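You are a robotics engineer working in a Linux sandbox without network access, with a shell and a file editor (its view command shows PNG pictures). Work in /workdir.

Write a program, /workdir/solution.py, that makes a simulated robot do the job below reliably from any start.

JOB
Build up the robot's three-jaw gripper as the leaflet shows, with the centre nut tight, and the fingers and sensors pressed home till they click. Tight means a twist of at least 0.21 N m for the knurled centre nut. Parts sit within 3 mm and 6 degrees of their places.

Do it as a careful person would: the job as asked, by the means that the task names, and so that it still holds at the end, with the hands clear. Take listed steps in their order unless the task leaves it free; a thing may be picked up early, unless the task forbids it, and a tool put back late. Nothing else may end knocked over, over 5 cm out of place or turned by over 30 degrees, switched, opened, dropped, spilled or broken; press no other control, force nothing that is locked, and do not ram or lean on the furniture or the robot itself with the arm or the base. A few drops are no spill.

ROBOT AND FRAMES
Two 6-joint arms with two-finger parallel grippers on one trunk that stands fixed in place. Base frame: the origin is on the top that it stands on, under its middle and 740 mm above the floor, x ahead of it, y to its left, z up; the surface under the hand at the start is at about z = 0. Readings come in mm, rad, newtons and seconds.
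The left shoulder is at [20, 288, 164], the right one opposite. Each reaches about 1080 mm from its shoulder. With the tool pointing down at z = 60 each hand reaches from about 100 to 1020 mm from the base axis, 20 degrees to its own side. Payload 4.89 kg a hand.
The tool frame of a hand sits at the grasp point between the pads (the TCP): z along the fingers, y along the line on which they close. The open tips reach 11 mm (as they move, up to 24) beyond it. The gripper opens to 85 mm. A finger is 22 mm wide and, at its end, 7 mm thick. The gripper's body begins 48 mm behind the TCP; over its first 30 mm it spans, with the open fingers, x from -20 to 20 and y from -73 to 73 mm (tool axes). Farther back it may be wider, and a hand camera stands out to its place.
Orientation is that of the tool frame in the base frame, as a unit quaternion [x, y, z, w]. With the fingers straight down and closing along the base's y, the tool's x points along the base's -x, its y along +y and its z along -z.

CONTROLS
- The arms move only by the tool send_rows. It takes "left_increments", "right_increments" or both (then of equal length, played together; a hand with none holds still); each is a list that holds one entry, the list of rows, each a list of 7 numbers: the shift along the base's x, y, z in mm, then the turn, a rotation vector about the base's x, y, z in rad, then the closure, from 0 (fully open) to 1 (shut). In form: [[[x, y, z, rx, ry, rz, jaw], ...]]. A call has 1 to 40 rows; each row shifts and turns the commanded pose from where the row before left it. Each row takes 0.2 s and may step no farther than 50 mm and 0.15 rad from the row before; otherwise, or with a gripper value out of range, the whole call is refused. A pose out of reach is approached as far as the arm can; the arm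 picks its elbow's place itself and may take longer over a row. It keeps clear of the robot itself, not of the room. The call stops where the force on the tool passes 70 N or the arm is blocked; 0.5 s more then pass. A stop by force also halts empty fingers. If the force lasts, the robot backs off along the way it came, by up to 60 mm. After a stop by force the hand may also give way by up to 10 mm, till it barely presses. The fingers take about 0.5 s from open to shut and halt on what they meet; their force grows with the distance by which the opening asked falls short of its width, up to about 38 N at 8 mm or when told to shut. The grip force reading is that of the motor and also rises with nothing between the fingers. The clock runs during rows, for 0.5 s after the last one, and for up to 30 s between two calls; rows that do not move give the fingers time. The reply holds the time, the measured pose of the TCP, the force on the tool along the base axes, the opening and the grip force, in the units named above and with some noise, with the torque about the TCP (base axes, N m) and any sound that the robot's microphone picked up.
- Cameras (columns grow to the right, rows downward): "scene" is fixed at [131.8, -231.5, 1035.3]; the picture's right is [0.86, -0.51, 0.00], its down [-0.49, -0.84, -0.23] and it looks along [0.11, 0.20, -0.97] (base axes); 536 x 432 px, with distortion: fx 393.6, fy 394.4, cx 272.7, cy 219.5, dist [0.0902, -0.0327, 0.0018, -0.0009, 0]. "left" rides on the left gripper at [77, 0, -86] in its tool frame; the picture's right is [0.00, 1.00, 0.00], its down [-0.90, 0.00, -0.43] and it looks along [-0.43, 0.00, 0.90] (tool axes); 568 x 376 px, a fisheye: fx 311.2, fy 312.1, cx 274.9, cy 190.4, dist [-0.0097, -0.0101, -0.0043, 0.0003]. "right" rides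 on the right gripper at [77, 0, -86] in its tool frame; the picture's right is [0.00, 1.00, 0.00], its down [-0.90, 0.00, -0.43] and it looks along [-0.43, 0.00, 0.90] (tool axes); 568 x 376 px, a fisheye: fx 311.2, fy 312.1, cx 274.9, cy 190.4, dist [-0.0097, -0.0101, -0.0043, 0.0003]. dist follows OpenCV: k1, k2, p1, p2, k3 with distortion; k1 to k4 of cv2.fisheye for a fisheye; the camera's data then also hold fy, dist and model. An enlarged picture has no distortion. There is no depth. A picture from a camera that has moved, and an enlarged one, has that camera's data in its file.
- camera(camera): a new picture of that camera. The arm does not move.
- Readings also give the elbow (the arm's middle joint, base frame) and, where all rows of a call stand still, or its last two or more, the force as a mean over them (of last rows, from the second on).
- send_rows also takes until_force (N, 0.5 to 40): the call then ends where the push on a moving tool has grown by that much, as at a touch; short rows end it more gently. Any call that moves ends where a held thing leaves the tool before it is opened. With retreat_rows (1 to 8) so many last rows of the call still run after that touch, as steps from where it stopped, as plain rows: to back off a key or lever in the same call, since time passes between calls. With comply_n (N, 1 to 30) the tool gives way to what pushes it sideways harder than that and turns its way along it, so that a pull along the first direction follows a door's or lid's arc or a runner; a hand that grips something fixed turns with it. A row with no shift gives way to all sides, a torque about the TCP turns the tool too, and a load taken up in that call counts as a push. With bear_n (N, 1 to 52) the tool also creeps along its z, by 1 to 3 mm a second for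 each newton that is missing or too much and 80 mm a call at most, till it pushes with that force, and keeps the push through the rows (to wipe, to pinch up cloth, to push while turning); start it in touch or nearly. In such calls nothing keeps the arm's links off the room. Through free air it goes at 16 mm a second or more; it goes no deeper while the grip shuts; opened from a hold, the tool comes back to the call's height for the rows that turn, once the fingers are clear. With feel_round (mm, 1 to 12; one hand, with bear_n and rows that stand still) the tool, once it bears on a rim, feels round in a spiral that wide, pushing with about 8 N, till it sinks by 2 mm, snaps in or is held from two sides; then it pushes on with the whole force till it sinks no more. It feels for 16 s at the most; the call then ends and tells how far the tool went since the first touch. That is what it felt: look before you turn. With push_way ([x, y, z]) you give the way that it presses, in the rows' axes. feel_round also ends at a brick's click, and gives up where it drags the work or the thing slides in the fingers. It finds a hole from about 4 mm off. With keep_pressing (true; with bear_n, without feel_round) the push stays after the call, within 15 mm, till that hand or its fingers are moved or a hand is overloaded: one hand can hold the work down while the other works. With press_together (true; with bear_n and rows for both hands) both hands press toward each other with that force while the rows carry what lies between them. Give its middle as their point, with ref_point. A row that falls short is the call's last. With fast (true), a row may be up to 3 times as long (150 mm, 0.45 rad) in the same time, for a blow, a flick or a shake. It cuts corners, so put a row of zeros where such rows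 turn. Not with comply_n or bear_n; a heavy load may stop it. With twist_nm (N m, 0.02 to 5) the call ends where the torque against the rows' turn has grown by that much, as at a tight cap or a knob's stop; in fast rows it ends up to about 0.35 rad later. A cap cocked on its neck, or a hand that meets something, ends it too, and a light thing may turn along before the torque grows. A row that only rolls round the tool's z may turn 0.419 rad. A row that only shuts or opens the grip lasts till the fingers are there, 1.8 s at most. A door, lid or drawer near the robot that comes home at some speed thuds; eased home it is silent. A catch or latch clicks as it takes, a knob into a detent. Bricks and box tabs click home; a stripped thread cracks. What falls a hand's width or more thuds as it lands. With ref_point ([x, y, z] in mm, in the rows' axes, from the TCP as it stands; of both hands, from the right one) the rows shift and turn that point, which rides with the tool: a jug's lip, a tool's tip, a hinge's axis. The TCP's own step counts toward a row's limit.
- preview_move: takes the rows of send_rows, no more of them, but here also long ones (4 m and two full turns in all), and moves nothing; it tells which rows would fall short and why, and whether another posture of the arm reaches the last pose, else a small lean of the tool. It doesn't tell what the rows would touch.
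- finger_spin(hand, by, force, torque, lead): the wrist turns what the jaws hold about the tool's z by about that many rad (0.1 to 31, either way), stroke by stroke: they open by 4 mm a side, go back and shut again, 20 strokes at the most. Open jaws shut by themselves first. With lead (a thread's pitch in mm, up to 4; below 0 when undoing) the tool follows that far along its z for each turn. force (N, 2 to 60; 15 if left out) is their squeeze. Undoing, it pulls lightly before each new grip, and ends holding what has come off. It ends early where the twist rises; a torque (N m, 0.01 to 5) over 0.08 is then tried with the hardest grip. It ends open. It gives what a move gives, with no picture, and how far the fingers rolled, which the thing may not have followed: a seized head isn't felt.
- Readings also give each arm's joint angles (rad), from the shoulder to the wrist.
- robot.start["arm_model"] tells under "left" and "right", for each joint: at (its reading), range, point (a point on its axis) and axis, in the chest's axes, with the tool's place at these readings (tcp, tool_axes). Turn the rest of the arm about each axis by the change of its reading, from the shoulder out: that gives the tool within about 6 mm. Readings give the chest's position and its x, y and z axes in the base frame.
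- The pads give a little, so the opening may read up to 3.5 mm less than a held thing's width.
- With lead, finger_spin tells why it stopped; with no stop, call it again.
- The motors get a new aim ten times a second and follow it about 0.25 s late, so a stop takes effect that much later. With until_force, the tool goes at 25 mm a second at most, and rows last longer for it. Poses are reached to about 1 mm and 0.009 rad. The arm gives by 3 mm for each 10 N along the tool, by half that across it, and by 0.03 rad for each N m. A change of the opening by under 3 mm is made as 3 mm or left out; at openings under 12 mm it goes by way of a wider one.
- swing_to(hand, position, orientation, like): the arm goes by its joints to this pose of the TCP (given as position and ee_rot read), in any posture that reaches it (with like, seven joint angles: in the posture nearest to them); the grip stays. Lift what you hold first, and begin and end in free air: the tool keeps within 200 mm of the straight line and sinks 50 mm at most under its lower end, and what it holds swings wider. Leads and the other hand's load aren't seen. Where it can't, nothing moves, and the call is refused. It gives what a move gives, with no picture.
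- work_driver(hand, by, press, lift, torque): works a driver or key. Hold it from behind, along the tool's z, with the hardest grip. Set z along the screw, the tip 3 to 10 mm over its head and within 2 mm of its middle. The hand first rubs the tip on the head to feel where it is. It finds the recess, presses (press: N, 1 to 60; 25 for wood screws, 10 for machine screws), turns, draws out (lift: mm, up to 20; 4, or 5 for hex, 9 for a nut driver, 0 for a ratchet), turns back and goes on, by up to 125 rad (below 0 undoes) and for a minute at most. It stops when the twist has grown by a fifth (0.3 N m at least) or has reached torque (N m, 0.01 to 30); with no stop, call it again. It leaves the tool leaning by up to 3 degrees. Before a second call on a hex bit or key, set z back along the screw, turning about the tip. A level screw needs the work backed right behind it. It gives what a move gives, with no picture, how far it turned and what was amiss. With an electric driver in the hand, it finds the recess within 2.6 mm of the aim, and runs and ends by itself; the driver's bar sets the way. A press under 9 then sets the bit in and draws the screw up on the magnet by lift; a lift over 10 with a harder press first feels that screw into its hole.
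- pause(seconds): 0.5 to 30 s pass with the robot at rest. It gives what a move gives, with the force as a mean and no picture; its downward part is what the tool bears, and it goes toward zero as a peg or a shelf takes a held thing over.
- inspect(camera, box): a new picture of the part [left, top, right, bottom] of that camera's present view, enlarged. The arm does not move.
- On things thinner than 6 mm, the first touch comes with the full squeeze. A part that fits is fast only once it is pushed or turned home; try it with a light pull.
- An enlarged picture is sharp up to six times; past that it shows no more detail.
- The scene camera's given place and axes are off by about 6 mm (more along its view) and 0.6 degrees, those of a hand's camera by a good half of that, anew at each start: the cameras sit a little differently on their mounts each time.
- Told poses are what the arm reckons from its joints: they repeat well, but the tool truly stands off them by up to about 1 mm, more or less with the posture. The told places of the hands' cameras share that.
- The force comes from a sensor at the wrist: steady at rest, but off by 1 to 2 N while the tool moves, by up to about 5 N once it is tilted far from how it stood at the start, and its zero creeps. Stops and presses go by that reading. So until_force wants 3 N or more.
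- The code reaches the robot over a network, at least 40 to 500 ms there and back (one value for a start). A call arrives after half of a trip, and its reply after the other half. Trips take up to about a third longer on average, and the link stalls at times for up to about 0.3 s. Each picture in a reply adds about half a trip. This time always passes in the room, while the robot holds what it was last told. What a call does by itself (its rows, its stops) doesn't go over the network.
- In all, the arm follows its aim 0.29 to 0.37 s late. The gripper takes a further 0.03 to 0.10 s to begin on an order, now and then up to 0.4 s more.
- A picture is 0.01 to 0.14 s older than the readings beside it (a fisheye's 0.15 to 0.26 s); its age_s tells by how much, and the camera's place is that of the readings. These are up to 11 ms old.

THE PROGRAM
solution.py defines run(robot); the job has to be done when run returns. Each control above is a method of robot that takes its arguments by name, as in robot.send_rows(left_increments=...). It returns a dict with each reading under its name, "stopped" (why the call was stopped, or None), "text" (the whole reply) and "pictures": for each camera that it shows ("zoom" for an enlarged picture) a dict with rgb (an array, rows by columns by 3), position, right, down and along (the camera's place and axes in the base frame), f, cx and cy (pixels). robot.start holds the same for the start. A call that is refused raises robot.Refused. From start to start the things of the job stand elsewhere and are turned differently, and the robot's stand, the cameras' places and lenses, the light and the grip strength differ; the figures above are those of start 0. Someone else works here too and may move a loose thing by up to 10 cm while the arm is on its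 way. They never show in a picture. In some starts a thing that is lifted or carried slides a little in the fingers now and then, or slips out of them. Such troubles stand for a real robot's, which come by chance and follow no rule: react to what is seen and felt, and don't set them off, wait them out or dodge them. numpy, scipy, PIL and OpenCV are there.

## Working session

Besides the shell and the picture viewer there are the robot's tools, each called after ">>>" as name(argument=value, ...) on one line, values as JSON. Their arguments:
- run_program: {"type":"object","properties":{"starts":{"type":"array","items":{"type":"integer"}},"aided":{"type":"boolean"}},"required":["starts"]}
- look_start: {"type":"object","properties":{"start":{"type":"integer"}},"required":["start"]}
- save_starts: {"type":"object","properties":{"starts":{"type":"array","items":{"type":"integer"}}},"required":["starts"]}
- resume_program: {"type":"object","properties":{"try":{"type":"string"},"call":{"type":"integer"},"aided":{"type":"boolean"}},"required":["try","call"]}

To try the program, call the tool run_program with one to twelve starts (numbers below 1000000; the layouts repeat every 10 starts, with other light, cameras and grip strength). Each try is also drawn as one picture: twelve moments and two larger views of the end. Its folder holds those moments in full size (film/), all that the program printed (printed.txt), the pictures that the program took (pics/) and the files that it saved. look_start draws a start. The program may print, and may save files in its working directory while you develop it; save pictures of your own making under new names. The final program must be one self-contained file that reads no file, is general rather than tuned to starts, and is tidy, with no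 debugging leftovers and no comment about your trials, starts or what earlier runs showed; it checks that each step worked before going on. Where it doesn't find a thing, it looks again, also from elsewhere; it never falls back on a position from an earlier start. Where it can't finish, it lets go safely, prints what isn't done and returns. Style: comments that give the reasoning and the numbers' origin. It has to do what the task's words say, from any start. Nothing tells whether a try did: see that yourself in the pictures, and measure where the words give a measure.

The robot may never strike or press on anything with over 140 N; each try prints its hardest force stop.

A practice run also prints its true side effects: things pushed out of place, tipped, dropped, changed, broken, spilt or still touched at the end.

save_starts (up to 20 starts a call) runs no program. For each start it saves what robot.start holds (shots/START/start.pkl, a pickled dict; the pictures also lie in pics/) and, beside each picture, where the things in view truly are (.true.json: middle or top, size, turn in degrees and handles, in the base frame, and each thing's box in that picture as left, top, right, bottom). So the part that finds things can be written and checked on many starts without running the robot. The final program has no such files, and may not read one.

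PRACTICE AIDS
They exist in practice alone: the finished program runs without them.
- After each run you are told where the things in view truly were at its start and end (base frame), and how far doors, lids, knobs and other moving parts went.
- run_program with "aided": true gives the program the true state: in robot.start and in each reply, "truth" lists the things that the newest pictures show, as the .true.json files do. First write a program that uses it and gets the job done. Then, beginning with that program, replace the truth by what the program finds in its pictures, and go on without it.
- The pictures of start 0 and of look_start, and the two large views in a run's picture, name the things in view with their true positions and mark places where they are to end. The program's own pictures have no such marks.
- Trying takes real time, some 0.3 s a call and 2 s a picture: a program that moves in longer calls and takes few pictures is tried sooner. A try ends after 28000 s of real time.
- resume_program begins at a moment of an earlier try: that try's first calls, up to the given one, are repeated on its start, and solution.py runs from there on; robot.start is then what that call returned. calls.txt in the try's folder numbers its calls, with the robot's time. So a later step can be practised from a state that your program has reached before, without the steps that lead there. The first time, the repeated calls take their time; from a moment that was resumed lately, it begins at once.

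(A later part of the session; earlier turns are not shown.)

```bash
cd /workdir && cat src/40_arm.py src/50_bench.py
```

```text
# ---------------------------------------------------------------- the arms

DOWN = frame(turn=(0, np.pi, 0))        # fingers straight down, closing along y
WRIST = (0, 0, -242)                    # where the last two axes meet, from arm_model as the links below


def tool(at, yaw=0.0, lean=0.0):
    """A tool pose. The camera looks along the yaw; a lean below 0 brings it lower."""
    return upright(at, yaw) @ frame(turn=(0, lean, 0)) @ DOWN


def at_height(pose, z):
    return raised(pose, z - pose[2, 3])


class Link:
    """The robot, its newest readings and what it has heard."""

    def __init__(self, robot):
        self.robot, self.now = robot, robot.start
        self.heard = ""

    def call(self, control, **arguments):
        try:
            reply = getattr(self.robot, control)(**arguments)
        except self.robot.Refused as refusal:
            raise Setback(f"{control} was refused: {refusal}") from refusal
        if "left_position" in reply:
            self.now = reply
        self.heard += "".join(line for line in reply["text"].splitlines() if "heard" in line)
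        return reply

    def clicked(self):
        return "snap" in self.heard or "click" in self.heard


class Arm:
    def __init__(self, link, side):
        self.link, self.side = link, side
        self.sign = 1 if side == "left" else -1
        start = link.robot.start
        self.foot = np.array(start["arm_model"][side]["point"][0][:2])
        self.lens = start["pictures"][side]
        self.camera = inv(self.pose) @ View(self.lens, np.eye(4)).pose     # as told, in the tool frame
        self.mount = np.eye(4)          # how the camera truly sits on that place
        self.body = None                # the body's pose as this arm reckons it
        self.closure = 0.0

    def reading(self, name):
        return np.array(self.link.now[f"{self.side}_{name}"], float)

    @property
    def pose(self):
        return frame(self.reading("position"), Rotation.from_quat(self.reading("ee_rot")).as_rotvec())

    @property
    def opening(self):
        return float(self.reading("opening"))

    def heading(self, pose):
        """The way the arm points for this pose: its wrist is 133 mm beside the arm's plane."""
        x, y = apply(pose, WRIST)[:2] - self.foot
        return np.arctan2(y, x) + self.sign * np.arcsin(min(1, 133 / np.hypot(x, y)))

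    def links(self, pose):
        """Points along the arm at this pose, from the hand to the end of the forearm."""
        aside, wrist = polar(1, self.heading(pose) + np.pi / 2), apply(pose, WRIST)
        joint = wrist - 100 * unit(np.cross(pose[:3, 2], aside))
        chain = [wrist + 50 * pose[:3, 2], wrist, joint, joint + 127 * self.sign * aside]
        return np.vstack([np.linspace(a, b, 3) for a, b in zip(chain[:-1], chain[1:])])

    def roll(self, pose):
        """The last joint's angle at this pose; it can go to 175 degrees either way."""
        return wrapped(yaw_of(pose @ DOWN) - self.heading(pose))

    def shifted(self, pose, spot):
        """The pose moved over another spot, and turned only as far as keeps the last joint off its ends."""
        moved = frame((*(spot - pose[:2, 3]), 0)) @ pose
        roll = self.roll(pose) + self.heading(pose) - self.heading(moved)
        return upright(moved[:3, 3], np.clip(roll, -2.8, 2.8) - roll) @ frame(turn=rotvec(pose))

    def rows(self, poses, pace, turn_pace):
        """Rows along straight lines through the poses, turning the way round that the wrist can."""
        rows, last = [], self.pose
        for goal in poses:
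            start = last
            yaws = np.array([self.heading(end) + self.roll(end) for end in (start, goal)])
            leans = np.array([rotvec(upright(yaw=-yaw) @ end @ DOWN) for yaw, end in zip(yaws, (start, goal))])
            places = np.array([start[:3, 3], goal[:3, 3]])
            turn = abs(yaws[1] - yaws[0]) + norm(leans[1] - leans[0])
            count = int(max(norm(places[1] - places[0]) / pace, turn / turn_pace)) + 1
            for k in range(1, count + 1):
                mix = np.array([1 - k / count, k / count])
                pose = upright(mix @ places, mix @ yaws) @ frame(turn=mix @ leans) @ DOWN
                rows.append(np.r_[pose[:3, 3] - last[:3, 3], rotvec(pose @ inv(last)), self.closure].tolist())
                last = pose
        return rows

    def rest(self, count):
        return [[0.0] * 6 + [self.closure]] * count

    def send(self, rows, **options):
        """Plays rows, 40 to a call, until one is stopped."""
        for first in range(0, len(rows), 40):
            reply = self.link.call("send_rows", **{f"{self.side}_increments": [rows[first:first + 40]]}, **options)
            if reply["stopped"]:
                break
        return reply

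    def reaches(self, *poses):
        """Whether the arm can go through these poses, by the robot's own preview."""
        if abs(self.roll(poses[-1])) > rad(170):
            return False
        rows = self.rows(poses, 300, 0.7)
        reply = self.link.call("preview_move", **{f"{self.side}_increments": [rows]})
        return "fall short" not in reply["text"]

    def move(self, *poses, pace=35.0):
        """Goes through free air. Two rows of rest let the arm (0.37 s late) stand still for a picture."""
        for route in (poses, poses[-1:], poses[-1:]):
            reply = self.send(self.rows(route, pace, 0.14) + self.rest(2))
            if reply["stopped"]:
                raise Setback(reply["stopped"])
            error = inv(poses[-1]) @ self.pose
            if norm(error[:3, 3]) < 4 and norm(rotvec(error)) < 0.04:
                return
        raise Setback(f"the {self.side} arm fell short")

    def line_up(self, pose):
        """Takes out the sideways miss at the fingertips, as far as the arm's 1 mm steps allow."""
        for _ in range(3):
            miss = (apply(pose, (0, 0, 35)) - apply(self.pose, (0, 0, 35)))[:2]
            if norm(miss) < 0.55:
                break
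            self.send([[*miss.tolist(), 0, 0, 0, 0, self.closure]] + self.rest(1))

    def lower(self, depth, pace, force):
        """Goes straight down until it touches. Returns whether it did."""
        return bool(self.send(self.rows([raised(self.pose, -depth)], pace, 0.1), until_force=force)["stopped"])

    def press(self, force, **options):
        self.send(self.rest(2 if options else 6), bear_n=force, push_way=[0, 0, -1], **options)
        log('    pressed', force, self.pose[:3, 3], self.reading("contact_force"))  #DEV

    def ease(self):
        """Takes the strain off by the arm's stated give: 0.3 mm for each N, half that across."""
        for _ in range(3):
            load = self.reading("contact_force")
            if norm(load) < 7:
                break
            self.send([[*(load * (0.1, 0.1, 0.27)).tolist(), 0, 0, 0, self.closure]] + self.rest(1))

    def aim_opening(self, opening):
        self.closure = float(np.clip(1 - opening / 85, 0, 1))

    def open_to(self, opening):
        self.aim_opening(opening)
        self.send(self.rest(3))

    def look(self, points, margin=8.0):
        """An enlarged picture that holds the points and margin mm around them."""
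        local = apply(inv(self.pose @ self.camera @ self.mount), np.atleast_2d(points))
        off_axis = norm(local[:, :2], axis=1, keepdims=True).clip(1e-6)
        angle = np.arctan2(off_axis, local[:, 2:])
        bent = angle * (1 + sum(k * angle ** (2 * i + 2) for i, k in enumerate(self.lens["dist"][:4])))
        pixels = local[:, :2] / off_axis * bent * self.lens["f"] + (self.lens["cx"], self.lens["cy"])
        size = np.array(self.lens["rgb"].shape[1::-1])
        # A box under a sixth of the picture's width would show no more detail.
        side = np.ptp(pixels, axis=0).max() + 2 * margin * self.lens["f"] / norm(local, axis=1).mean()
        side = int(np.clip(side, size[0] / 6, size[1]))
        corner = np.clip((pixels.min(0) + pixels.max(0) - side) / 2, 0, size - side).astype(int)
        reply = self.link.call("inspect", camera=self.side, box=np.r_[corner, corner + side].tolist())
        return View(reply["pictures"]["zoom"], self.mount, (hand_shape(self.opening + 2.5), self.pose))



# ---------------------------------------------------------------- what is on the bench

class Bench:
    """Where everything is, as last seen."""

    def __init__(self, feet):
        self.feet = feet
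        self.body = None        # its pose, as the arm at work reckons it
        self.fitted = []        # (kind, pose on the body)
        self.loose = []
        # The robot's trunk, the feet of its arms, and the back of the bench with other people's things.
        self.furniture = (Shape(1.0).block((-120, -55, 0), (90, 55, 200), rims=False)
                          .block((580, -700, 0), (800, 700, 300), rims=False))
        for foot in feet:
            self.furniture.turned([(77, 0), (77, 240)], foot, rims=False)

    def assembly(self, but=None):
        return [(BODY, self.body)] + [(kind.shape, self.body @ at) for kind, at in self.fitted if at is not but]

    def things(self, but=None):
        """Shapes and poses of the assembly and the loose parts."""
        return self.assembly(but) + [part.solid for part in self.loose if part is not but]

    def missing(self, kinds):
        """Those of the kinds of which a part has yet to be fitted."""
        return [kind for kind in kinds if any(kind is step[0] for step in STEPS[len(self.fitted):])]

    def alike(self, kind):
        """The kinds that a patch of this one's colour may be: bare and blackened steel can look the same."""
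        steel = [JAW, NUT, FINGER]
        return self.missing(steel) if kind in self.missing(steel) else [kind]

    @property
    def deck(self):
        """The height of the assembly's top face: the cover's or, till that is on, the body's."""
        return BODY_TOP + (0 if self.missing([COVER]) else COVER_DISC)

    def floors(self, spot):
        """The heights of the level faces on which a part at that spot may rest."""
        if spot[2] > BODY_TOP - SLOT_DEPTH:
            return [self.deck]
        return [0.0] * int(self.off_plate(spot) > -8) + [PLATE_TOP] * int(self.off_plate(spot) < 8)

    def gap(self, points, but=None):
        near = [(shape, at) for shape, at in self.things(but) if norm(points - at[:3, 3], axis=1).min() < 160]
        return min(shape.gap(apply(inv(at), points)) for shape, at in near + [(self.furniture, np.eye(4))])

    def crowding(self, pose):
        """How near the camera and the wrist come to the robot itself: 0 if they are far."""
        bulk = apply(pose, [(77, 0, -86), np.multiply(WRIST, 0.7)])[:, :2]
        return sum((1 - norm(bulk - post, axis=1) / 220).clip(0).sum() for post in (*self.feet, (0, 0)))

    def open_at(self, point):
        """Whether a point is on the part of the bench that lies open before the robot."""
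        return (0 < point[0] < 560 and abs(point[1]) < 490
                and self.furniture.gap(np.array([[point[0], point[1], 1.0]])) > 8)

    def off_plate(self, points):
        return (np.abs(apply(inv(self.body), points)[..., :2]) - (61, 74)).max(-1)

    def find_fixtures(self, views):
        """Finds the body roughly, by its blue plate, and fences off the leaflet's stand behind it."""
        masks = [colour_masks(view) for view in views]
        plates = []
        for (view, mask), colour in product(zip(views, masks), ("blue", "bluish")):
            # The body and its label cut the plate into pieces; closing the mask joins them.
            blue = cv2.morphologyEx(mask[colour].astype(np.uint8), cv2.MORPH_CLOSE, np.ones((51, 51), np.uint8))
            for _, rim in patches(view, blue, (4000, 25000), PLATE_TOP):
                middle, sides, angle = cv2.minAreaRect(rim)
                if self.open_at(middle) and min(norm(middle - foot) for foot in self.feet) > 200:
                    # The body's x lies along the plate's short side, one way or the other.
                    yaw = rad(angle + 90 * (sides[0] > sides[1]))
                    plates.append((norm(np.sort(sides) - (122, 148)), (*middle, BODY_TOP), yaw))
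        if not plates:
            raise Setback("the gripper's body was not found")
        self.body = upright(*min(plates)[1:])
        rims = np.vstack([np.zeros((0, 2))] + [rim for view, mask in zip(views, masks)
                                               for _, rim in patches(view, mask["grey"], (9000, np.inf), 0)])
        for y in range(-420, 421, 40):
            front = rims[(abs(rims[:, 1] - y) < 30) & (rims[:, 0] > self.body[0, 3] + 130), 0].min(initial=580)
            if front < 580:
                # The leaflet leans back at about 50 degrees; these steps lie over it.
                for back, top in ((-6, 60), (35, 150), (100, 300)):
                    self.furniture.block((front + back, y - 20, 0), (800, y + 20, top), rims=False)

    def open_pixels(self, view, bluish, on_deck):
        """Where the view shows the assembly's top face, or else the bench and what isn't blue on the plate."""
        fixed = self.assembly() + [(self.furniture, np.eye(4)), view.hand]
        if on_deck:
            return view.clear_of(fixed, self.deck) & view.region(
                self.deck, lambda points: norm(points[:, :2] - self.body[:2, 3], axis=1) < 45)
        plate = view.region(PLATE_TOP, lambda points: self.off_plate(points) < -2)
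        return view.clear_of(fixed, 0) | (plate & ~bluish & view.clear_of(fixed, PLATE_TOP))

    def recognise(self, view, rough, seen):
        """The standing part whose edges show at a rough one, if there is one that hasn't been seen yet."""
        spot = view.on_plane(view.project(rough.heart), UP * (self.floors(rough.heart)[0] + 8))
        part = find_standing(view, self.alike(rough.kind), view.project(rough.heart), self.floors(rough.heart),
                             self.assembly() + [other.solid for other in seen if other.share])
        part.patch = spot
        in_body = BODY.gap(apply(inv(self.body) @ part.pose, part.kind.skin)) < -3
        known = any(other.kind is part.kind and norm(other.heart - part.heart) < 10 for other in seen)
        return part if part.share > SURE and not in_body and not known else None

    def sight(self, view, middle=UP, radius=np.inf, wanted=None):
        """Renews what is known within radius of a point. If a kind is wanted, shapes are fitted
        too; if the point is on the assembly's top face, that kind is looked for there."""
        masks, seen, on_deck = colour_masks(view), [], middle[2] > BODY_TOP
        clear, level = self.open_pixels(view, masks["bluish"], on_deck), self.deck + 8 if on_deck else PLATE_TOP

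        def blot_out(part):
            rest = view.clear_of([part.solid], -2)
            for colour in ("grey", "black", part.kind.colour):
                masks[colour] = masks[colour] & rest

        # Colours can fail in glare, so what stood here before is first looked for by its edges.
        for old in sorted(self.loose, key=lambda old: old.kind is not BLOCK) if wanted and not on_deck else ():
            part = norm(old.heart[:2] - middle[:2]) < radius + old.kind.radius and self.recognise(view, old, seen)
            if part and part.share > SURE + 0.08:
                seen.append(part)
                blot_out(part)
        groups = [[BLOCK]] + [self.missing(kinds) for kinds in ([SENSOR], [COVER], [RING], [JAW], [NUT, FINGER])]
        # A second round finds a part whose patch ran together with that of one found in the first.
        for kinds in [[wanted]] if on_deck else [kinds for kinds in groups if kinds for _ in range(2 if wanted else 1)]:
            for pixel, rim in patches(view, masks[kinds[0].colour] & clear, kinds[0].areas, level):
                spot = np.r_[rim.mean(0), level]
                if (norm(spot[:2] - middle[:2]) > radius + 15 or not self.open_at(spot)
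                        or any(part.kind in self.alike(kinds[0]) and norm(part.patch - spot) < 18 for part in seen)):
                    continue
                # Going by its patch alone: the nut is 28 mm across, a finger 15.
                kind = kinds[0] if min(cv2.minAreaRect(rim)[1]) > 22 else kinds[-1]
                along = cv2.fitLine(rim, cv2.DIST_L2, 0, 0.01, 0.01)[:2, 0]
                rough = Part(kind, behind(view, pixel, kind, upright(yaw=np.arctan2(along[1], along[0])),
                                          self.floors(spot)[0] + kind.stands), patch=spot)
                seen.append(wanted and self.recognise(view, rough, seen) or rough)
                blot_out(seen[-1])
        log('  sight', [(p.kind.name.split()[-1], p.heart.round().tolist(), round(float(p.share), 2)) for p in seen])  #DEV
        overlay('sight', view, *[(p.kind.shape, p.pose, []) for p in seen])  #DEV
        self.loose = seen + [old for old in self.loose if (on_deck or norm(old.heart[:2] - middle[:2]) > radius)
                             and not self.among(old, seen)]
        return seen

    def among(self, part, others):
        return any(other.kind in self.alike(part.kind) and norm(other.heart - part.heart) < 10 + part.kind.radius
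                   for other in others)

    def survey(self, views):
        """Renews all that is known. Where views overlap, the nearer one counts."""
        seen = [(norm(part.heart - view.eye), part) for view in views for part in self.sight(view)]
        self.loose = []
        for _, part in sorted(seen, key=lambda entry: entry[0]):
            if not self.among(part, self.loose):
                self.loose.append(part)
```

```bash
cd /workdir && sed -n 1,330p src/60_job.py
```

```text
# ---------------------------------------------------------------- ways to hold a part

# How far a hand can lean at the bench: to one side till its camera is 25 mm above the TCP, and
# to the other so far that the two make the quarter turn which stands a lying part up.
LEANS = rad([-35, 55])
SPARE = 11.0        # the fingers open this much wider than the part to go round it


def righted(part, hold):
    """How a part that was taken with this hold (a tool pose in its frame) is best put down:
    the direction in its frame that is then up, and the tilt at which it comes to rest."""
    lean = np.clip(np.arctan2(hold[2, 0], -hold[2, 2]), *LEANS)
    up = hold[:3, :3] @ (np.sin(lean), 0, -np.cos(lean))
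    if up[2] > np.cos(rad(part.kind.rights)):
        return up, 0.0
    if abs(up[2]) < 0.15 and part.pose[2, 2] < -0.8:
        return unit(up * (1, 1, 0)), np.pi / 2
    return part.pose[2, :3], tilt_of(part.pose)


def holds(part):
    """Ways to take a part as it rests: (cost, tool pose in the part's frame, width). Those for
    fitting it cost least, then those that right it, then those that can only move it."""
    kind, tilt = part.kind, tilt_of(part.pose)
    for side, width in enumerate(kind.widths if tilt < rad(50) else ()):
        spins = around(kind.folds or 12) + np.pi + side * np.pi / 2
        for spin, lean, aside in product(spins, rad([0, -16, 16, -30, 30]), (kind.aside, 7)):
            # A leaning fingertip, 22 mm wide, hangs lower by one corner.
            tips = tool(polar(-aside, spin, kind.tips + 11 * abs(np.sin(lean))), spin, lean)
            yield 3 * side + 12 * lean ** 2 + 4 * (aside > kind.aside), tips @ frame(-UP * tip_reach(width)), width
    if tilt < rad(20):
        return
    # The fingers close level, across the part or else from end to end.
    lying = tilt < rad(165)
    way = part.pose[:2, 2 if lying else 0]
    for yaw, lean in product(around(4 if lying or kind.folds else 12), np.r_[LEANS, rad([-18, 0, 20, 40])]):
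        turn = frame(turn=rotvec(inv(part.pose) @ tool(UP, np.arctan2(way[1], way[0]) + yaw, lean)))
        across, up = turn[:3, 1], part.pose[2, :3]
        width = kind.extent(across) + kind.extent(-across)
        grip = UP * kind.waist + across * (kind.extent(across) - width / 2 - kind.waist * across[2])
        released, settled = righted(part, turn)
        cost = 6 + 2 * norm(released - UP) + 2.5 * settled + 3 * abs(across[2]) + abs(lean)
        # The pads reach as far down as the floor allows, and cover the waist by 3 mm at least.
        for aside, depth in product((0, -4, 4, -8, 8), (6, 3) if width < 70 else ()):
            hold = frame(grip) @ turn @ frame((aside, 0, depth - tip_reach(width)))
            corner = (apply(hold, [(x, 0, tip_reach(width)) for x in (-11, 11)]) @ up).min() + kind.extent(-up)
            lift = max(0, 2.2 - corner)
            yield cost + 0.15 * abs(aside) + 0.5 * lift - 0.25 * depth, frame(up * lift) @ hold, width


# ---------------------------------------------------------------- the job

class Job:
    def __init__(self, robot):
        self.link = Link(robot)
        self.arms = [Arm(self.link, "left"), Arm(self.link, "right")]
        self.bench = Bench([arm.foot for arm in self.arms])
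        self.arm = None         # the arm at work; the other one is parked
        self.load = None        # the part in its hand, as it rested before
        self.held = None        # that part's pose in the tool frame
        self.setbacks = 0       # in the present step
        self.dice = np.random.default_rng(0)

    # ---- getting about

    @staticmethod
    def gate(arm):
        """A pose in free air between an arm's park and the bench."""
        return tool((380, arm.sign * 240, 550))

    def park(self, arm):
        """Folded high over the trunk, an arm leaves the other one the whole bench and overlooks it."""
        if arm.pose[2, 3] < 230:
            arm.move(at_height(arm.pose, 240))
        arm.aim_opening(85)
        arm.move(self.gate(arm), tool((40, arm.sign * 145, 700), lean=rad(-5)), pace=45)

    def use(self, arm):
        """Brings that arm to the bench and parks the other; with None, parks both."""
        if arm is self.arm:
            return
        if self.arm:
            self.park(self.arm)
        self.arm = arm
        if arm:
            if arm.body is not None:
                self.bench.body = arm.body
            above = tool((*self.bench.body[:2, 3], 300))
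            arm.move(self.gate(arm), tool(above[:3, 3], arm.heading(above)), pace=45)

    def over(self, pose):
        """The pose at travelling height: the load 25 mm above the assembly or, away from that,
        above the tallest loose part. An empty hand keeps higher, where it sees more."""
        tops = [STUD_TOP] + [at[2, 3] + kind.extent(UP) for kind, at in self.bench.fitted]
        top = np.interp(norm(pose[:2, 3] - self.bench.body[:2, 3]), (180, 300),
                        (BODY_TOP + max(tops), SENSOR.stands + SENSOR.extent(UP)))
        return at_height(pose, top + 25 + (max(30, norm(self.held[:3, 3])) if self.load else 65))

    def room(self, pose, opening, but=None):
        """How far the hand and the wrist's housings (60 mm round their axes) stay from all else."""
        hand, links = apply(pose, hand_points(round(opening))), self.arm.links(pose)
        return min(self.bench.gap(hand, but), self.bench.gap(links) - 60, links[:, 2].min() - 60)

    def route(self, goal):
        """A way up, across and down to the goal that the arm can go, or None."""
        start, end = self.over(self.arm.pose), self.over(goal)
        way, hub = (end - start)[:2, 3], self.bench.body[:2, 3]
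        nearest = start[:2, 3] + way * np.clip((hub - start[:2, 3]) @ way / (way @ way + 1e-6), 0, 1)
        for stop in (nearest, hub):
            # The hand does its turning at the stop, where it is highest and farthest from the robot.
            route = [start, *(self.over(self.arm.shifted(pose, stop)) for pose in (start, end)), end, goal]
            if self.arm.reaches(*route):
                return route
        return None

    def choose(self, options):
        """The way to the cheapest of these (cost, tool pose, opening) that the arm can get to, and its
        opening. After a setback chance has a say, so that what failed is not simply done again."""
        def cost(option):
            roll = self.arm.roll(option[1])
            return (option[0] + 2 * self.bench.crowding(option[1]) + 0.05 * abs(roll)
                    + 0.1 * abs(roll - self.arm.roll(self.arm.pose)) + 0.3 * self.setbacks * self.dice.random())

        failed = []
        for _, goal, opening in sorted(options, key=cost):
            if len(failed) < 30 and all(norm(rotvec(goal @ inv(pose))) > 0.1 or norm((goal - pose)[:3, 3]) > 6
                                        for pose in failed):
                self.arm.aim_opening(opening)
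                route = self.route(goal)
                if route:
                    return route, opening
                failed.append(goal)
        return None, None

    def carry(self, *poses):
        """Moves with a load, at 100 mm a second: what slips out then doesn't fly far."""
        self.arm.move(*poses, pace=20)
        self.feel_load()

    # ---- finding things

    def overviews(self):
        """A picture of each half of the bench from the parked hands."""
        self.use(None)
        return [arm.look([(x, arm.sign * y, 0) for x in (0, 560) for y in (-80, 500)], 0) for arm in self.arms]

    def sweep(self):
        """Pictures from nearer and from other sides, which have their glare and their blind spots elsewhere."""
        for arm in sorted(self.arms, key=lambda arm: arm is not self.arm):
            self.use(arm)
            for x, y in ((390, 90), (390, 320), (190, 260), (190, 120)):
                spot = np.array([x, -arm.sign * y, 0])
                route = at_height(arm.pose, 330), tool(spot + 330 * UP, arm.heading(tool(spot)))
                if arm.reaches(*route):
                    arm.move(*route)
                    yield arm.look(spot, 230)

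    def calibrate(self, arm):
        """Looks at the body from four sides, and fits its pose and the camera's true seat together."""
        self.use(arm)
        middle = apply(self.bench.body, (0, 0, -8))
        guesses = [self.bench.body @ upright(UP * z, rad(yaw + flip))
                   for z in range(-15, 16, 3) for yaw in range(-4, 5, 2) for flip in (0, 180)]
        views, poses = [], []
        for roll, lean, distance in ((-125, 0, 200), (-40, -22, 210), (45, 22, 240), (125, 0, 200)):
            turn = tool((0, 0, 0), arm.heading(tool(middle)) + rad(roll), rad(lean))
            camera = turn @ arm.camera
            arm.move(frame(middle - camera[:3, 2] * (distance + 10 * self.setbacks) - camera[:3, 3]) @ turn)
            view = arm.look(middle, 75)
            pose, share = locate(view, BODY, guesses, 25, (5, 5, 8, 0.02, 0.02, 0.05), reaches=FAR)
            log('  cal', ps(pose), round(share, 2))  #DEV
            if share > SURE + 0.1:
                views.append(view)
                poses.append(pose)
        if len(views) < 3:
            raise Setback("the gripper's body was not recognised")
        rough = upright((*np.mean([pose[:2, 3] for pose in poses], axis=0), BODY_TOP), yaw_of(poses[0]))

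        def posed(x, i):
            # The camera's seat, the body's pose, and a little for each posture's own error.
            camera = views[i].pose
            return (camera @ inv(frame(x[:3], x[3:6])) @ inv(camera)
                    @ frame(x[10 + 3 * i:13 + 3 * i]) @ rough @ upright(x[6:9], x[9]))

        x, share = fit(views, BODY, posed, [4] * 3 + [0.008] * 3 + [5, 5, 0.4, 0.05] + [0.25] * 3 * len(views),
                       start=poses)
        if share < SURE + 0.1:
            raise Setback("the pictures of the body do not agree")
        arm.mount = arm.mount @ frame(x[:3], x[3:6])
        arm.body = self.bench.body = rough @ upright(x[6:9], x[9])
        log(arm.side, 'mount', ps(arm.mount), 'body', ps(arm.body), round(share, 2))  #DEV

    def prepare(self):
        self.use(None)
        for arm in self.arms:
            self.park(arm)
        views = self.overviews()
        self.bench.find_fixtures(views)
        for arm in self.arms:
            self.calibrate(arm)
        self.bench.survey([View(view.picture, arm.mount, view.hand) for view, arm in zip(views, self.arms)])

    def turn_to(self, spot, eyes=()):
        """Brings the camera to where nothing hides the spot, and to see it from another side
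        (by 45 degrees, if it can) than from those eyes. Returns whether the arm could."""
        rise, options = self.over(tool(spot))[2, 3] - spot[2], []
        probes = np.array([spot + polar(9, a, 3) for a in around(6)])
        for yaw, lean in product(around(12), rad([0, -16])):
            pose = tool(spot, yaw, lean) @ frame((0, 0, -rise / np.cos(lean)))
            eye = (pose @ self.arm.camera)[:3, 3]
            alike = sum(max(0, 0.8 - norm(unit(eye - spot) - unit(other - spot))) for other in eyes)
            unseen = hidden(self.bench.assembly(), probes, eye, 0).mean()
            if self.room(pose, 60) > 5:
                options.append((abs(lean) + 5 * unseen + 6 * alike, pose, 60))
        route, _ = self.choose(options)
        if route:
            self.arm.move(*route)
        return bool(route)

    def study(self, part):
        """Measures from two sides a part that doesn't plainly stand on its foot."""
        bench, spot = self.bench, part.patch
        views = [self.arm.look(spot, part.kind.radius + 35)]
        self.turn_to(spot, [views[0].eye])
        views.append(self.arm.look(spot, part.kind.radius + 35))
        bench.loose.remove(part)
        others = bench.assembly() + [other.solid for other in bench.loose if other.share]
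        kinds = bench.alike(part.kind)
        found = [find_standing(view, kinds, view.project(part.heart), bench.floors(spot), others) for view in views]
        for new in found:
            new.pose, new.share = refine(views, new.kind.shape, new.pose, (3, 3, 2, 0.002, 0.002, 0.1), others)
        # Of two fits that are about as good, the standing one is the likelier.
        standing = max(found, key=lambda new: new.share)
        found = [new for kind in kinds for new in find_fallen(views, kind, spot, bench.floors(spot)[0], others)
                 if new.share > standing.share + 0.06]
        best = max(found, key=lambda new: new.share, default=standing)
        log('  study', best.kind.name, ps(best.pose), 'centre', apply(best.pose, UP * best.kind.extent(UP) / 2).round(1), 'tilt', round(np.degrees(tilt_of(best.pose))), round(best.share, 2), 'standing', round(standing.share, 2), 'call', DBG['calls'])  #DEV
        study_dump(self, part, views, others, best)  #DEV
        if best.share > SURE:
            # Two views give the height to about 2 mm; the floor gives it better.
            lowest = apply(best.pose, best.kind.skin)[:, 2].min()
            for floor in bench.floors(spot):
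                if abs(lowest - floor) < 2.5:
                    best.pose = raised(best.pose, floor - lowest)
            bench.loose.append(best)
        return best

    def examine(self, spot, kind):
        """Looks at what is around a spot. Returns the part of this kind there, if there is one."""
        seen = self.bench.sight(self.arm.look(spot, 95), spot, 65, kind)
        for part in sorted(seen, key=lambda part: (part.share < SURE, norm(part.heart - spot))):
            # An upright shape can find as many as 0.7 of its edges on a part that stands on its head.
            if part.kind in self.bench.alike(kind) and part.share < (SURE + 0.1 if part.kind is JAW else 0.72):
                part = self.study(part)
            if part.kind is kind and part.share > SURE:
                return part
        return None

    def leads(self, kind):
        """Spots at which to look for a part: after a setback on top of the assembly, where it
        would be in the way; then where one was last seen, or shows in new pictures of the bench."""
        bench = self.bench
        if self.setbacks:
            yield np.r_[bench.body[:2, 3], bench.deck + 8]
        for pictures in (None, self.overviews, self.sweep):
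            if pictures:
                bench.survey(pictures())
            likely = [part for part in bench.loose if part.kind in (bench.alike(kind) if pictures else [kind])]
            likely.sort(key=lambda part: (part.kind is not kind, bench.off_plate(part.heart) < 0,
                                          bench.off_plate(part.heart)))
            yield from [np.r_[part.heart[:2], 15] for part in likely]

    def fetch(self, kind):
        """Takes a part of this kind from wherever it is."""
        for spot in self.leads(kind):
            part = None
            # An arm is cramped within about 330 mm of its own foot.
            for arm in sorted(self.arms, key=lambda arm: (norm(spot[:2] - arm.foot) < 330, arm is not self.arm,
                                                          -norm(spot[:2] - arm.foot))):
                self.use(arm)
                if self.turn_to(spot):
                    part = self.examine(spot, kind)
                    if not part:
                        break
                    if self.take(part):
                        return
            # If it is hemmed in, its nearest neighbour is moved away.
            for other in sorted(self.bench.loose, key=lambda other: norm(other.heart - part.heart)) if part else ():
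                if (other is not part and other.share > SURE and other.kind not in (BLOCK, SENSOR)
                        and norm(other.heart - part.heart) < other.kind.radius + 45 and self.take(other)):
                    raise Setback(f"a {other.kind.name} is in the way of the {kind.name}")
        raise NotFound(f"no {kind.name} was found within reach")

    # ---- taking and leaving parts

    def take(self, part):
        """Picks a part up. Returns whether the arm could get at it."""
        arm, kind, options = self.arm, part.kind, []
        for cost, hold, width in holds(part):
            room = self.room(part.pose @ hold, width + SPARE, but=part)
            if room > 0.5:
                options.append((cost - min(room, 10) / 5, part.pose @ hold, width + SPARE))
        route, opening = self.choose(options)
        if not route:
            return False
        hold, width = inv(part.pose) @ route[-1], opening - SPARE
        arm.move(*route[:-1], raised(route[-1], 50))
        # It may have been moved meanwhile, so it is measured once more just before it is gripped.
        view = arm.look(apply(part.pose, kind.skin), 10)
        others = self.bench.things(but=part)
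        part.pose, share = locate(view, kind.shape, [part.pose], 5, (3, 3, 0.1, 0.002, 0.002, 0.05), others,
                                  reaches=LOOSE)
        log(kind.name, arm.side, 'table', ps(part.pose), round(share, 2), 'hold', ps(hold @ DOWN), 'lean', round(np.degrees(np.arcsin(route[-1][2, 0]))), 'w', round(width, 1))  #DEV
        overlay('table', view, (kind.shape, part.pose, others))  #DEV
        if share < SURE:
            raise Setback(f"the {kind.name} is no longer where it was")
        goal = part.pose @ hold
        arm.move(raised(goal, 32), pace=15)
        arm.line_up(goal)
        arm.lower(arm.pose[2, 3] - goal[2, 3], 5, 8)
        if arm.pose[2, 3] > goal[2, 3] + 3:
            raise Setback(f"the fingers met something above the {kind.name}")
        arm.open_to(0)
        log('  gripped', arm.opening, arm.reading('gripper_force'), arm.reading('contact_force'), ps(inv(goal) @ arm.pose))  #DEV
        if abs(arm.opening - width + 1) > 3.5:
            arm.open_to(max(width, arm.opening) + SPARE)
            raise Setback(f"the {kind.name} was not caught properly")
        self.bench.loose.remove(part)
        self.load, self.held = part, inv(arm.pose) @ part.pose
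```

```bash
cd /workdir && sed -n 331,640p src/60_job.py; cat dev/hooks.py dev/drop.py dev/mkresume.py
```

```text
        self.see_load(self.look_at_load(), lifted=False)
        arm.move(raised(arm.pose, 25), pace=8)
        return True

    def feel_load(self):
        if self.arm.opening < 2:
            raise Setback(f"the {self.load.kind.name} has slipped out")

    def look_at_load(self, *also):
        return self.arm.look(np.vstack([apply(self.arm.pose @ self.held, self.load.kind.skin), *also]), 14)

    def see_load(self, view, lifted=True):
        """Measures how the part sits in the fingers, where, once lifted, it may have slid down or swung."""
        self.feel_load()
        arm, shape = self.arm, self.load.kind.shape
        pads = arm.pose @ frame((0, 0, tip_reach(arm.opening) - 5))
        known = arm.pose @ self.held
        pose, share = known, 0.0
        cases = [((0,), (0,), 2.5), (range(-6, 19, 3), (0,), 2.5), (range(-6, 19, 4), range(-48, 49, 6), 8)]
        for slides, swings, span in cases if lifted else cases[:1]:
            guesses = [raised(pads @ frame(turn=(0, rad(swing), 0)) @ inv(pads) @ known, -slide)
                       for slide, swing in product(slides, swings)]
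            sigma = (2, 1.5, 2, 0.012, 0.1 if len(swings) > 1 else 0.006, 0.01)
            new, new_share = locate(view, shape, guesses, span, sigma, axes=pads, keep=8, reaches=LOOSE)
            log('  in hand', ps(inv(known) @ new), round(new_share, 2), arm.opening)  #DEV
            # More freedom alone finds up to 0.1 more of the edges, a real slide or swing 0.2 or more.
            if new_share > share + 0.13:
                pose, share = refine([view], shape, new, sigma, axes=pads, reaches=NEAR[2:])[0], new_share
        overlay('hand', view, (shape, pose, []))  #DEV
        if share < SURE:
            return
        # The picture gives the distance along the line of sight to only about 4 mm. So on that line
        # the part is put at the height where it rests or, if lifted, straight below where it was.
        shift = (pose @ inv(known) @ pads - pads)[:3, 3]
        shift -= pads[:3, 1] * (shift @ pads[:3, 1])
        sight, sigma = unit(pads[:3, 3] - view.eye), (0.3, 0.3, 1.2) if lifted else (1, 1, 0.3)
        miss, slope = shift / sigma, sight / sigma
        along = -miss @ slope / (slope @ slope + 1 / 4 ** 2)
        self.held = inv(arm.pose) @ frame(along * sight) @ pose
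        log('  slide' if lifted else '  ref', (pads[:3, :3].T @ (shift + along * sight)).round(1), 'swing', np.degrees(pads[:3, :3].T @ rotvec(pose @ inv(known))).round(1), round(share, 2)); held_truth(self, known)  #DEV

    def let_go(self):
        """Opens just wide enough and draws the hand straight up."""
        self.arm.open_to(self.arm.opening + 7)
        self.load = None
        self.arm.move(raised(self.arm.pose, 50), pace=12)

    def free_places(self, up):
        """Poses on open spots of the bench for the load, with that side of it up, the roomiest first."""
        now, kind = self.arm.pose @ self.held, self.load.kind
        level = Rotation.align_vectors([UP], [now[:3, :3] @ up])[0] * Rotation.from_matrix(now[:3, :3])
        spots = [np.array([x, y, kind.extent(-up)]) for x in range(160, 401, 40) for y in range(-280, 281, 40)
                 if 350 < norm((x, y) - self.arm.foot) < 680]
        spots.sort(key=lambda spot: 0.1 * norm(spot - now[:3, 3]) - min(self.bench.gap(spot[None]), kind.radius + 75))
        return [upright(spot, yaw) @ frame(turn=level.as_rotvec()) for spot in spots[:3] for yaw in around(12)]

    def set_down(self):
        """Puts the load down, as nearly upright as its hold allows. A sensor can't stand on the
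        bench: it goes back into its block, or lies as it lay."""
        arm, part, kind = self.arm, self.load, self.load.kind
        up = part.pose[2, :3] if kind is SENSOR else righted(part, inv(self.held))[0]
        homing = kind is SENSOR and up[2] > 0.9
        options = []
        for place in [part.pose @ upright(yaw=yaw) for yaw in around(12)] if homing else self.free_places(up):
            # A part that is left lying needs room beyond its head for the hand that rights it.
            after = tool(place[:3, 3] + 25 * UP, np.arctan2(-place[1, 2], -place[0, 2]), LEANS[0])
            cost = 2 * self.bench.crowding(after) - min(self.room(after, 45), 10) / 5 if up[2] < 0.5 else 0
            if self.room(raised(place, 3) @ inv(self.held), arm.opening + 7) > (0 if homing else 5):
                options.append((cost, place @ inv(self.held), 0))
        route, _ = self.choose(options)
        if not route:
            raise Setback(f"there is no room to put the {kind.name} down")
        place = route[-1] @ self.held
        self.carry(*route[:-1], raised(route[-1], 40))
        self.see_load(self.look_at_load())
        arm.move(raised(place, 25) @ inv(self.held), pace=12)
        arm.lower(29, 2, 4)
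        if homing and self.height(place) > 6:
            arm.press(8, feel_round=3)
        log('  set down', ps(arm.pose @ self.held), 'tilt', round(np.degrees(np.arccos(min(1, up[2])))), 'height', round(self.height(place), 1))  #DEV
        self.bench.loose.append(Part(kind, arm.pose @ self.held))
        self.let_go()

    # ---- fitting parts

    def held_well(self, goal):
        """Whether the hand has room at this pose. The nut, to be spun, has to be on the tool's axis too."""
        if self.load.kind is NUT and (tilt_of(goal @ DOWN) > rad(3) or norm(self.held[:2, 3]) > 2.5):
            return False
        return self.room(raised(goal, 4), self.arm.opening + 7) > -1

    def seat_options(self, seat):
        """Tool poses that bring the load to its seat with room for the hand."""
        kind, options = self.load.kind, []
        place = self.bench.body @ seat
        # A part that was taken up at a slant is stood on the bench first, if it can stand.
        if righted(self.load, inv(self.held))[1] or (tilt_of(self.held @ DOWN) > rad(20) and kind is not SENSOR):
            return options
        if not kind.folds:
            # A round part's own turn is of no account: start with the camera outboard of the seat.
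            place = place @ upright(yaw=np.pi - yaw_of(inv(self.held) @ DOWN))
        for spin in around(kind.folds or 24):
            pose = place @ upright(yaw=spin) @ inv(self.held)
            room = self.room(raised(pose, 3), self.arm.opening + 7)
            # From outboard nothing on the body stands between the camera and a seat off the middle.
            inboard = 1 + np.cos(yaw_of(pose @ DOWN) - yaw_of(self.bench.body @ seat))
            if self.held_well(pose):
                options.append((inboard * (norm(seat[:2, 3]) > 1) - min(room, 2), pose, 0))
        return options

    def see_seat(self, view, seat):
        """Where the seat is, measured in the same picture as the load."""
        bench, load = self.bench, [(self.load.kind.shape, self.arm.pose @ self.held)]
        body, share = refine([view], BODY, bench.body, (0.4, 0.4, 0.2, 0.001, 0.001, 0.002),
                             bench.things()[1:] + load, reaches=NEAR[1:])
        log('  body', ps(inv(bench.body) @ body), round(share, 2))  #DEV
        items = [(BODY, body, bench.things()[1:] + load)]  #DEV
        place = (body if share > SURE else bench.body) @ seat
        if self.load.kind is FINGER:
            # A jaw has over 1 mm of play along its slot, so the finger is aimed at the pin itself.
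            at = min((at for kind, at in bench.fitted if kind is JAW), key=lambda at: norm((at - seat)[:2, 3]))
            jaw, share = locate(view, JAW.shape, [bench.body @ at], 2.5, (1, 1, 0.2, 0.002, 0.002, 0.02),
                                bench.things(but=at) + load)
            log('  jaw', ps(inv(bench.body @ at) @ jaw), round(share, 2))  #DEV
            items.append((JAW.shape, jaw, bench.things(but=at) + load))  #DEV
            if share > SURE - 0.1:
                place[:2, 3] = jaw[:2, 3]
        overlay('seat', view, *items)  #DEV
        return place

    def height(self, place):
        """How far the load's underside is above its place."""
        self.feel_load()
        return (self.arm.pose @ self.held)[2, 3] - place[2, 3]

    def insert(self, seat):
        """From above the seat: measures, lowers the load in and feels whether it is down."""
        arm, kind = self.arm, self.load.kind
        view = self.look_at_load(apply(self.bench.body @ seat, UP * kind.enter))
        self.see_load(view)
        place = self.see_seat(view, seat)
        goal = place @ inv(self.held)
        if not self.held_well(goal):
            raise Setback(f"the {kind.name} has turned in the fingers")
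        arm.move(raised(goal, kind.enter + 12), pace=10)
        if not arm.lower(9, 3, 5):
            arm.line_up(raised(goal, kind.enter + 3))
            arm.lower(kind.enter + 7, 2, 5)
        log('  touch', ps(inv(place) @ arm.pose @ self.held), 'call', DBG['calls'])  #DEV
        if self.height(place) > kind.proud:
            arm.press(10, feel_round=2.5)
            arm.ease()
            log('  felt', ps(inv(place) @ arm.pose @ self.held))  #DEV
        # It may have slid a little since the picture; what counts is that it is well past the rim.
        return self.height(place) < min(kind.proud + 3.5, kind.enter - 0.5)

    def bring(self, kind, seat):
        """Fetches a part and puts it into its seat. The hand still holds it."""
        self.fetch(kind)
        route, _ = self.choose(self.seat_options(seat))
        if not route:
            raise Setback(f"the {kind.name} has to be put down for a better hold")
        seat = inv(self.bench.body) @ route[-1] @ self.held
        self.link.heard = ""
        for route in (route[:-1], [], []):
            self.carry(*route, raised(self.bench.body @ seat, kind.enter + 22) @ inv(self.held))
            if self.insert(seat):
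                return
        raise Setback(f"the {kind.name} does not go in")

    def reach_down(self, point, opening):
        """Brings the empty hand's fingertips straight down to a point on the assembly, or to a touch."""
        poses = [tool(point + UP * tip_reach(opening), yaw) for yaw in around(12)]
        route, _ = self.choose([(-min(self.room(pose, opening), 3), pose, opening) for pose in poses])
        if not route:
            raise Setback("the hand can't get to the assembly")
        self.arm.move(*route[:-1], raised(route[-1], 25))
        self.arm.lower(25, 3, 5)

    def press_home(self, kind, place):
        """Presses till it clicks. Push fits take 24 N at most; where the pads slip on the part
        before that, the shut fingertips press on its top."""
        arm = self.arm
        if self.load:
            for force in (20, 24, 28):
                if not self.link.clicked():
                    arm.press(force)
            arm.ease()
            self.let_go()
        if not self.link.clicked():
            self.reach_down(apply(place, UP * kind.extent(UP)), 0)
            arm.press(32)
            arm.ease()
            arm.move(raised(arm.pose, 40), pace=12)
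        if not self.link.clicked():
            raise Setback(f"the {kind.name} has not clicked")

    def tighten(self, place):
        """Runs the nut down the M8 stud (1.25 mm pitch), then proves its twist with a stroke of its own."""
        arm, width = self.arm, NUT.widths[0]
        # The hand sinks by about 4 mm in a call; put back to this height, it stays above the jaws' pins.
        tips = apply(place, UP * (NUT.tips + 3))
        if not self.load:
            self.reach_down(tips + 4 * UP, width + SPARE)
        self.load = None        # it stays on the stud from here on
        for _ in range(6):
            reply = self.link.call("finger_spin", hand=arm.side, by=31, force=20, torque=1.3 * TIGHT, lead=1.25)
            arm.aim_opening(width + SPARE)
            roll = np.clip(arm.roll(arm.pose), -2, 2)
            arm.move(tool(tips + UP * tip_reach(width), arm.heading(arm.pose) + roll))
            truth(self.link, 'knurled')  #DEV
            if "stopped" in reply["text"]:
                arm.open_to(0)
                gripped = abs(arm.opening - width) < 3.5
                stop = gripped and arm.send([[0, 0, 0, 0, 0, -0.02, 1]] * 30, twist_nm=1.2 * TIGHT)["stopped"]
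                arm.open_to(width + SPARE)
                if not gripped:
                    break
                if stop and "torque" in stop:
                    arm.move(raised(arm.pose, 50), pace=12)
                    return
        raise Setback("the centre nut does not come tight")

    def seated(self, kind, seat, leeway):
        """Looks, from up to three sides, whether such a part sits within leeway mm and 5 degrees of
        that place. The camera looks at a slant, so a part that sits too high shows off to one side."""
        place, eyes = self.bench.body @ seat, []
        # The body is modelled without its slots; set 1.5 mm lower, it lets the tops of what is in them show.
        others = [(BODY, raised(self.bench.body, -1.5))] + self.bench.assembly()[1:]
        for _ in range(3):
            if eyes or norm((self.arm.pose - place)[:2, 3]) > 15:
                self.turn_to(apply(place, kind.heart), eyes)
            view = self.arm.look(apply(place, kind.skin), 14)
            pose, share = locate(view, kind.shape, [place], 3, (1, 1, 0.1, 0.01, 0.01, 0.03), others)
            log('  seated', ps(inv(place) @ pose), round(share, 2))  #DEV
            overlay('seated', view, (kind.shape, pose, others))  #DEV
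            error = inv(place) @ pose
            if share > SURE and norm(error[:3, 3]) < leeway and norm(rotvec(error)) < rad(5):
                return True
            eyes.append(view.eye)
        return False

    def fit_part(self, kind, seat):
        # After a setback the part may be there already: the nut anywhere along its thread.
        if not (self.setbacks and self.arm and self.seated(kind, raised(seat, 3.5 * (kind is NUT)), 3)):
            self.bring(kind, seat)
        if kind is NUT:
            self.tighten(self.bench.body @ seat)
        elif kind.clicks:
            self.press_home(kind, self.bench.body @ seat)
        elif self.load:
            self.let_go()
        # The job allows 3 mm. Jaws and fingers have 1.4 mm of play, the parts on the stud next to none.
        if not self.seated(kind, seat, 2.5 if norm(seat[:2, 3]) > 1 else 1.7):
            raise Setback(f"the {kind.name} does not show in its place")
        truth(self.link, kind.name)  #DEV
        self.bench.fitted.append((kind, seat))

    # ---- setbacks

    def recover(self):
        """Gets the hand empty and up in free air."""
        if self.load:
            self.arm.send(self.arm.rest(2))
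            if self.arm.opening > 2:
                self.set_down()
            else:
                # Where it fell, and what it hit, is not known: the bench has to be looked over anew.
                self.load, self.bench.loose = None, []
        if self.arm:
            self.arm.move(self.over(self.arm.pose))

    def attempt(self, step, *arguments):
        """Tries a step till it works, or three searches have failed. Righting a fallen part
        alone can take four rounds."""
        searches = 0
        for self.setbacks in range(12):
            try:
                if self.setbacks or self.load:
                    self.recover()
                step(*arguments)
                return True
            except Setback as setback:
                print(f"Setback: {setback}")
                log('SETBACK', setback, 'call', DBG['calls']); setback_dump(self, arguments)  #DEV
                searches += isinstance(setback, NotFound)
                if searches == 3:
                    break
        return False


def run(robot):
    job = Job(robot)
    if job.attempt(job.prepare):
        for kind, seat in STEPS:
            snapshot(job)  #DEV
            if not job.attempt(job.fit_part, kind, seat):
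                break
    if not job.attempt(job.use, None):
        print("Not done: the hand could not be brought clear.")
    left = [kind.name for kind, _ in STEPS[len(job.bench.fitted):]]
    print("Not done: " + ", ".join(left) if left else "The gripper is built up.")

# ======== dev hooks
import pickle, time, re
np.set_printoptions(precision=2, suppress=True, linewidth=200)
DBG={'n':0,'calls':0,'truth':None,'t0':time.time(),'prev':0}
def log(*a):
    with open('log.txt','a') as f: print(*a,file=f)
_call=Link.call
def _dbg_call(self,control,**a):
    DBG['calls']+=1
    r=_call(self,control,**a)
    if r.get('truth'): DBG['truth']=r['truth']
    if control=='preview_move' and 'fall short' in r['text']:
        m=re.search(r'\(row \d+: ([^;]*)',r['text']); log('      preview:',m.group(1) if m else r['text'][:200])
    if control=='inspect': DBG['pic']=(r['pictures']['zoom'],a)
    if 'left_position' in r and control not in ('preview_move','inspect','camera'):
        extra=[l for l in r['text'].split('\n') if not l.startswith(('t:','left_','right_','chest','left joints','right joints','head pan'))]
        txt=' | '.join(extra)[:520]
        if extra and not (len(extra)==1 and 'as much as was asked' in txt): log('   #%d t=%.0f %s: %s'%(DBG['calls'],r['t'],control,txt))
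    return r
Link.call=_dbg_call
def truth(link,name,scene=False):
    if 'truth' not in link.robot.start: return
    if scene or name=='knurled': link.call('camera',camera='scene' if scene else DBG['job'].arm.side)
    log('  truth',[(t['centre'],t['foot_top_z'],t['yaw'],t['tilt']) for t in DBG['truth'] if name in t['name']])
def held_truth(job,known):
    if 'truth' not in job.link.robot.start: return
    k=job.load.kind; T=job.arm.pose; c=(0,0,k.skin[:,2].max()/2); est=apply(T@job.held,c)
    ts=[t for t in DBG['truth'] if k.name in t['name']]
    if not ts: return
    t=min(ts,key=lambda t:norm(t['centre']-est))
    log('  TRUE-known',(T[:3,:3].T@(t['centre']-apply(known,c))).round(1),'TRUE-est',(T[:3,:3].T@(t['centre']-est)).round(1),'tilt',t['tilt'])
def snapshot(job,tag=None):
    DBG['job']=job
    if not tag: log('=== step',len(job.bench.fitted),'call',DBG['calls'],'t=%.0f real=%.0f'%(job.link.now['t'],time.time()-DBG['t0']))
    b=job.bench
    pickle.dump(dict(call=DBG['calls'],arm=job.arm and job.arm.side,arms={a.side:(a.mount,a.body,a.closure,a.camera) for a in job.arms},body=b.body,cones=b.furniture.cones,
        fitted=[(k.name,p) for k,p in b.fitted],load=job.load and (job.load.kind.name,job.load.pose,job.held),loose=[(p.kind.name,p.pose,p.share) for p in b.loose]),open('snap%02d.pkl'%(DBG['calls']+1000 if tag else len(b.fitted)),'wb'))
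def setback_dump(job,arguments):
    k=arguments[0].name if arguments and arguments[0] else None
    if k: truth(job.link,k,True); snapshot(job,'back')
def study_dump(job,part,views,others,best):
    ts=[t for t in DBG['truth'] or [] if norm(np.subtract(t['centre'],part.patch))<40] if 'truth' in job.link.robot.start else []
    ts.sort(key=lambda t:norm(np.subtract(t['centre'],part.patch)))
    log('  TRUE',[(t['name'].split()[-1],t['centre'],t['tilt']) for t in ts[:1]])
    for i,v in enumerate(views): overlay('study%d'%i,v,(best.kind.shape,best.pose,others))
    b=job.bench
    pickle.dump(dict(pics=[v.picture for v in views],mount=job.arm.mount,hands=[v.hand[1] for v in views],part=(part.kind.name,part.pose,part.patch),truth=ts,body=b.body,
        fitted=[(k.name,p) for k,p in b.fitted],loose=[(p.kind.name,p.pose,p.share) for p in b.loose]),open('study%04d.pkl'%DBG['calls'],'wb'))
def overlay(name,view,*items):
    im=np.ascontiguousarray(view.rgb[:,:,::-1])
    for shape,pose,others in items:
        pts,px,n=view.outline(shape,pose,others)
        if len(px)==0: continue
        w=max(.2*view.scale(pose[:3,3]),1.9)
        d,s=view.nearest_edges(px,n,w)
        for p,ok in zip(px,(abs(d)<.6*w)&(s>.5)):
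            cv2.circle(im,(int(round(p[0]*16)),int(round(p[1]*16))),14,(0,255,0) if ok else (0,0,255),-1,cv2.LINE_AA,4)
    cv2.putText(im,'%d %s'%(DBG['calls'],name),(4,22),0,.8,(0,255,255),2)
    cv2.imwrite('o%04d_%s.jpg'%(DBG['calls'],name.replace(' ','_')),im)
def ps(T): return '%s r%s'%(T[:3,3].round(1),np.degrees(rotvec(T)).round(1))

# ======== practice only: lets go of a part in mid-carry, to exercise the recovery
_carry=Job.carry
def _drop_carry(self,*poses):
    if 'rng' not in DBG:
        DBG['rng']=np.random.default_rng(int(self.link.robot.start['pictures']['scene']['rgb'].astype(np.int64).sum())+globals().get('DROP_SEED',0)); DBG['dropped']=set()
    step=len(self.bench.fitted); rng=DBG['rng']
    if step not in DBG['dropped']:
        DBG['dropped'].add(step)
        if rng.random()<globals().get('DROP_P',0.4):
            arm=self.arm; rows=arm.rows(poses,20,.14); k=int(rng.integers(1,len(rows)))
            arm.send(rows[:k]); arm.aim_opening(arm.opening+8)
            arm.send([r[:6]+[arm.closure] for r in rows[k:k+3]]+arm.rest(2)); arm.open_to(0)
            log('DROPPED at row',k,'of',len(rows),ps(arm.pose))
            raise Setback('practice drop')
    _carry(self,*poses)
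Job.carry=_drop_carry
"""usage: mkresume.py RUN STEP -> dev/resume.py with restore(robot); prints call number"""
import sys,pickle,base64,json,numpy as np
run,step=sys.argv[1],int(sys.argv[2])
d=pickle.load(open(f'/workdir/runs/{run}/snap{step:02d}.pkl','rb'))
d['lens']={s:json.load(open(f'/workdir/runs/{sys.argv[3] if len(sys.argv)>3 else run}/pics/000_{s}.json')) for s in ('left','right')}
open('/workdir/dev/resume.py','w').write('''
def restore(robot):
    import base64
    d=pickle.loads(base64.b64decode(%r))
    K={k.name:k for k in (BLOCK,RING,JAW,COVER,NUT,FINGER,SENSOR)}
    st=robot.start
    st['arm_model']={s:{'point':[[60,y,0]]} for s,y in (('left',420),('right',-420))}
    st['pictures']={s:dict(d['lens'][s],rgb=np.zeros((376,568,3),np.uint8)) for s in ('left','right')}
    job=Job(robot); DBG['job']=job; DBG['calls']=d['call']
    for a in job.arms:
        a.mount,a.body,a.closure,a.camera=d['arms'][a.side]
        if a.side==d['arm']: job.arm=a
    b=job.bench; b.body=d['body']; b.furniture.cones=d['cones']
    b.fitted=[(K[n],p) for n,p in d['fitted']]; b.loose=[Part(K[n],p,s) for n,p,s in d['loose']]
    if d.get('load'): job.load=Part(K[d['load'][0]],d['load'][1]); job.held=d['load'][2]
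    return job
'''%base64.b64encode(pickle.dumps(d)))
print('call',d['call'])
```

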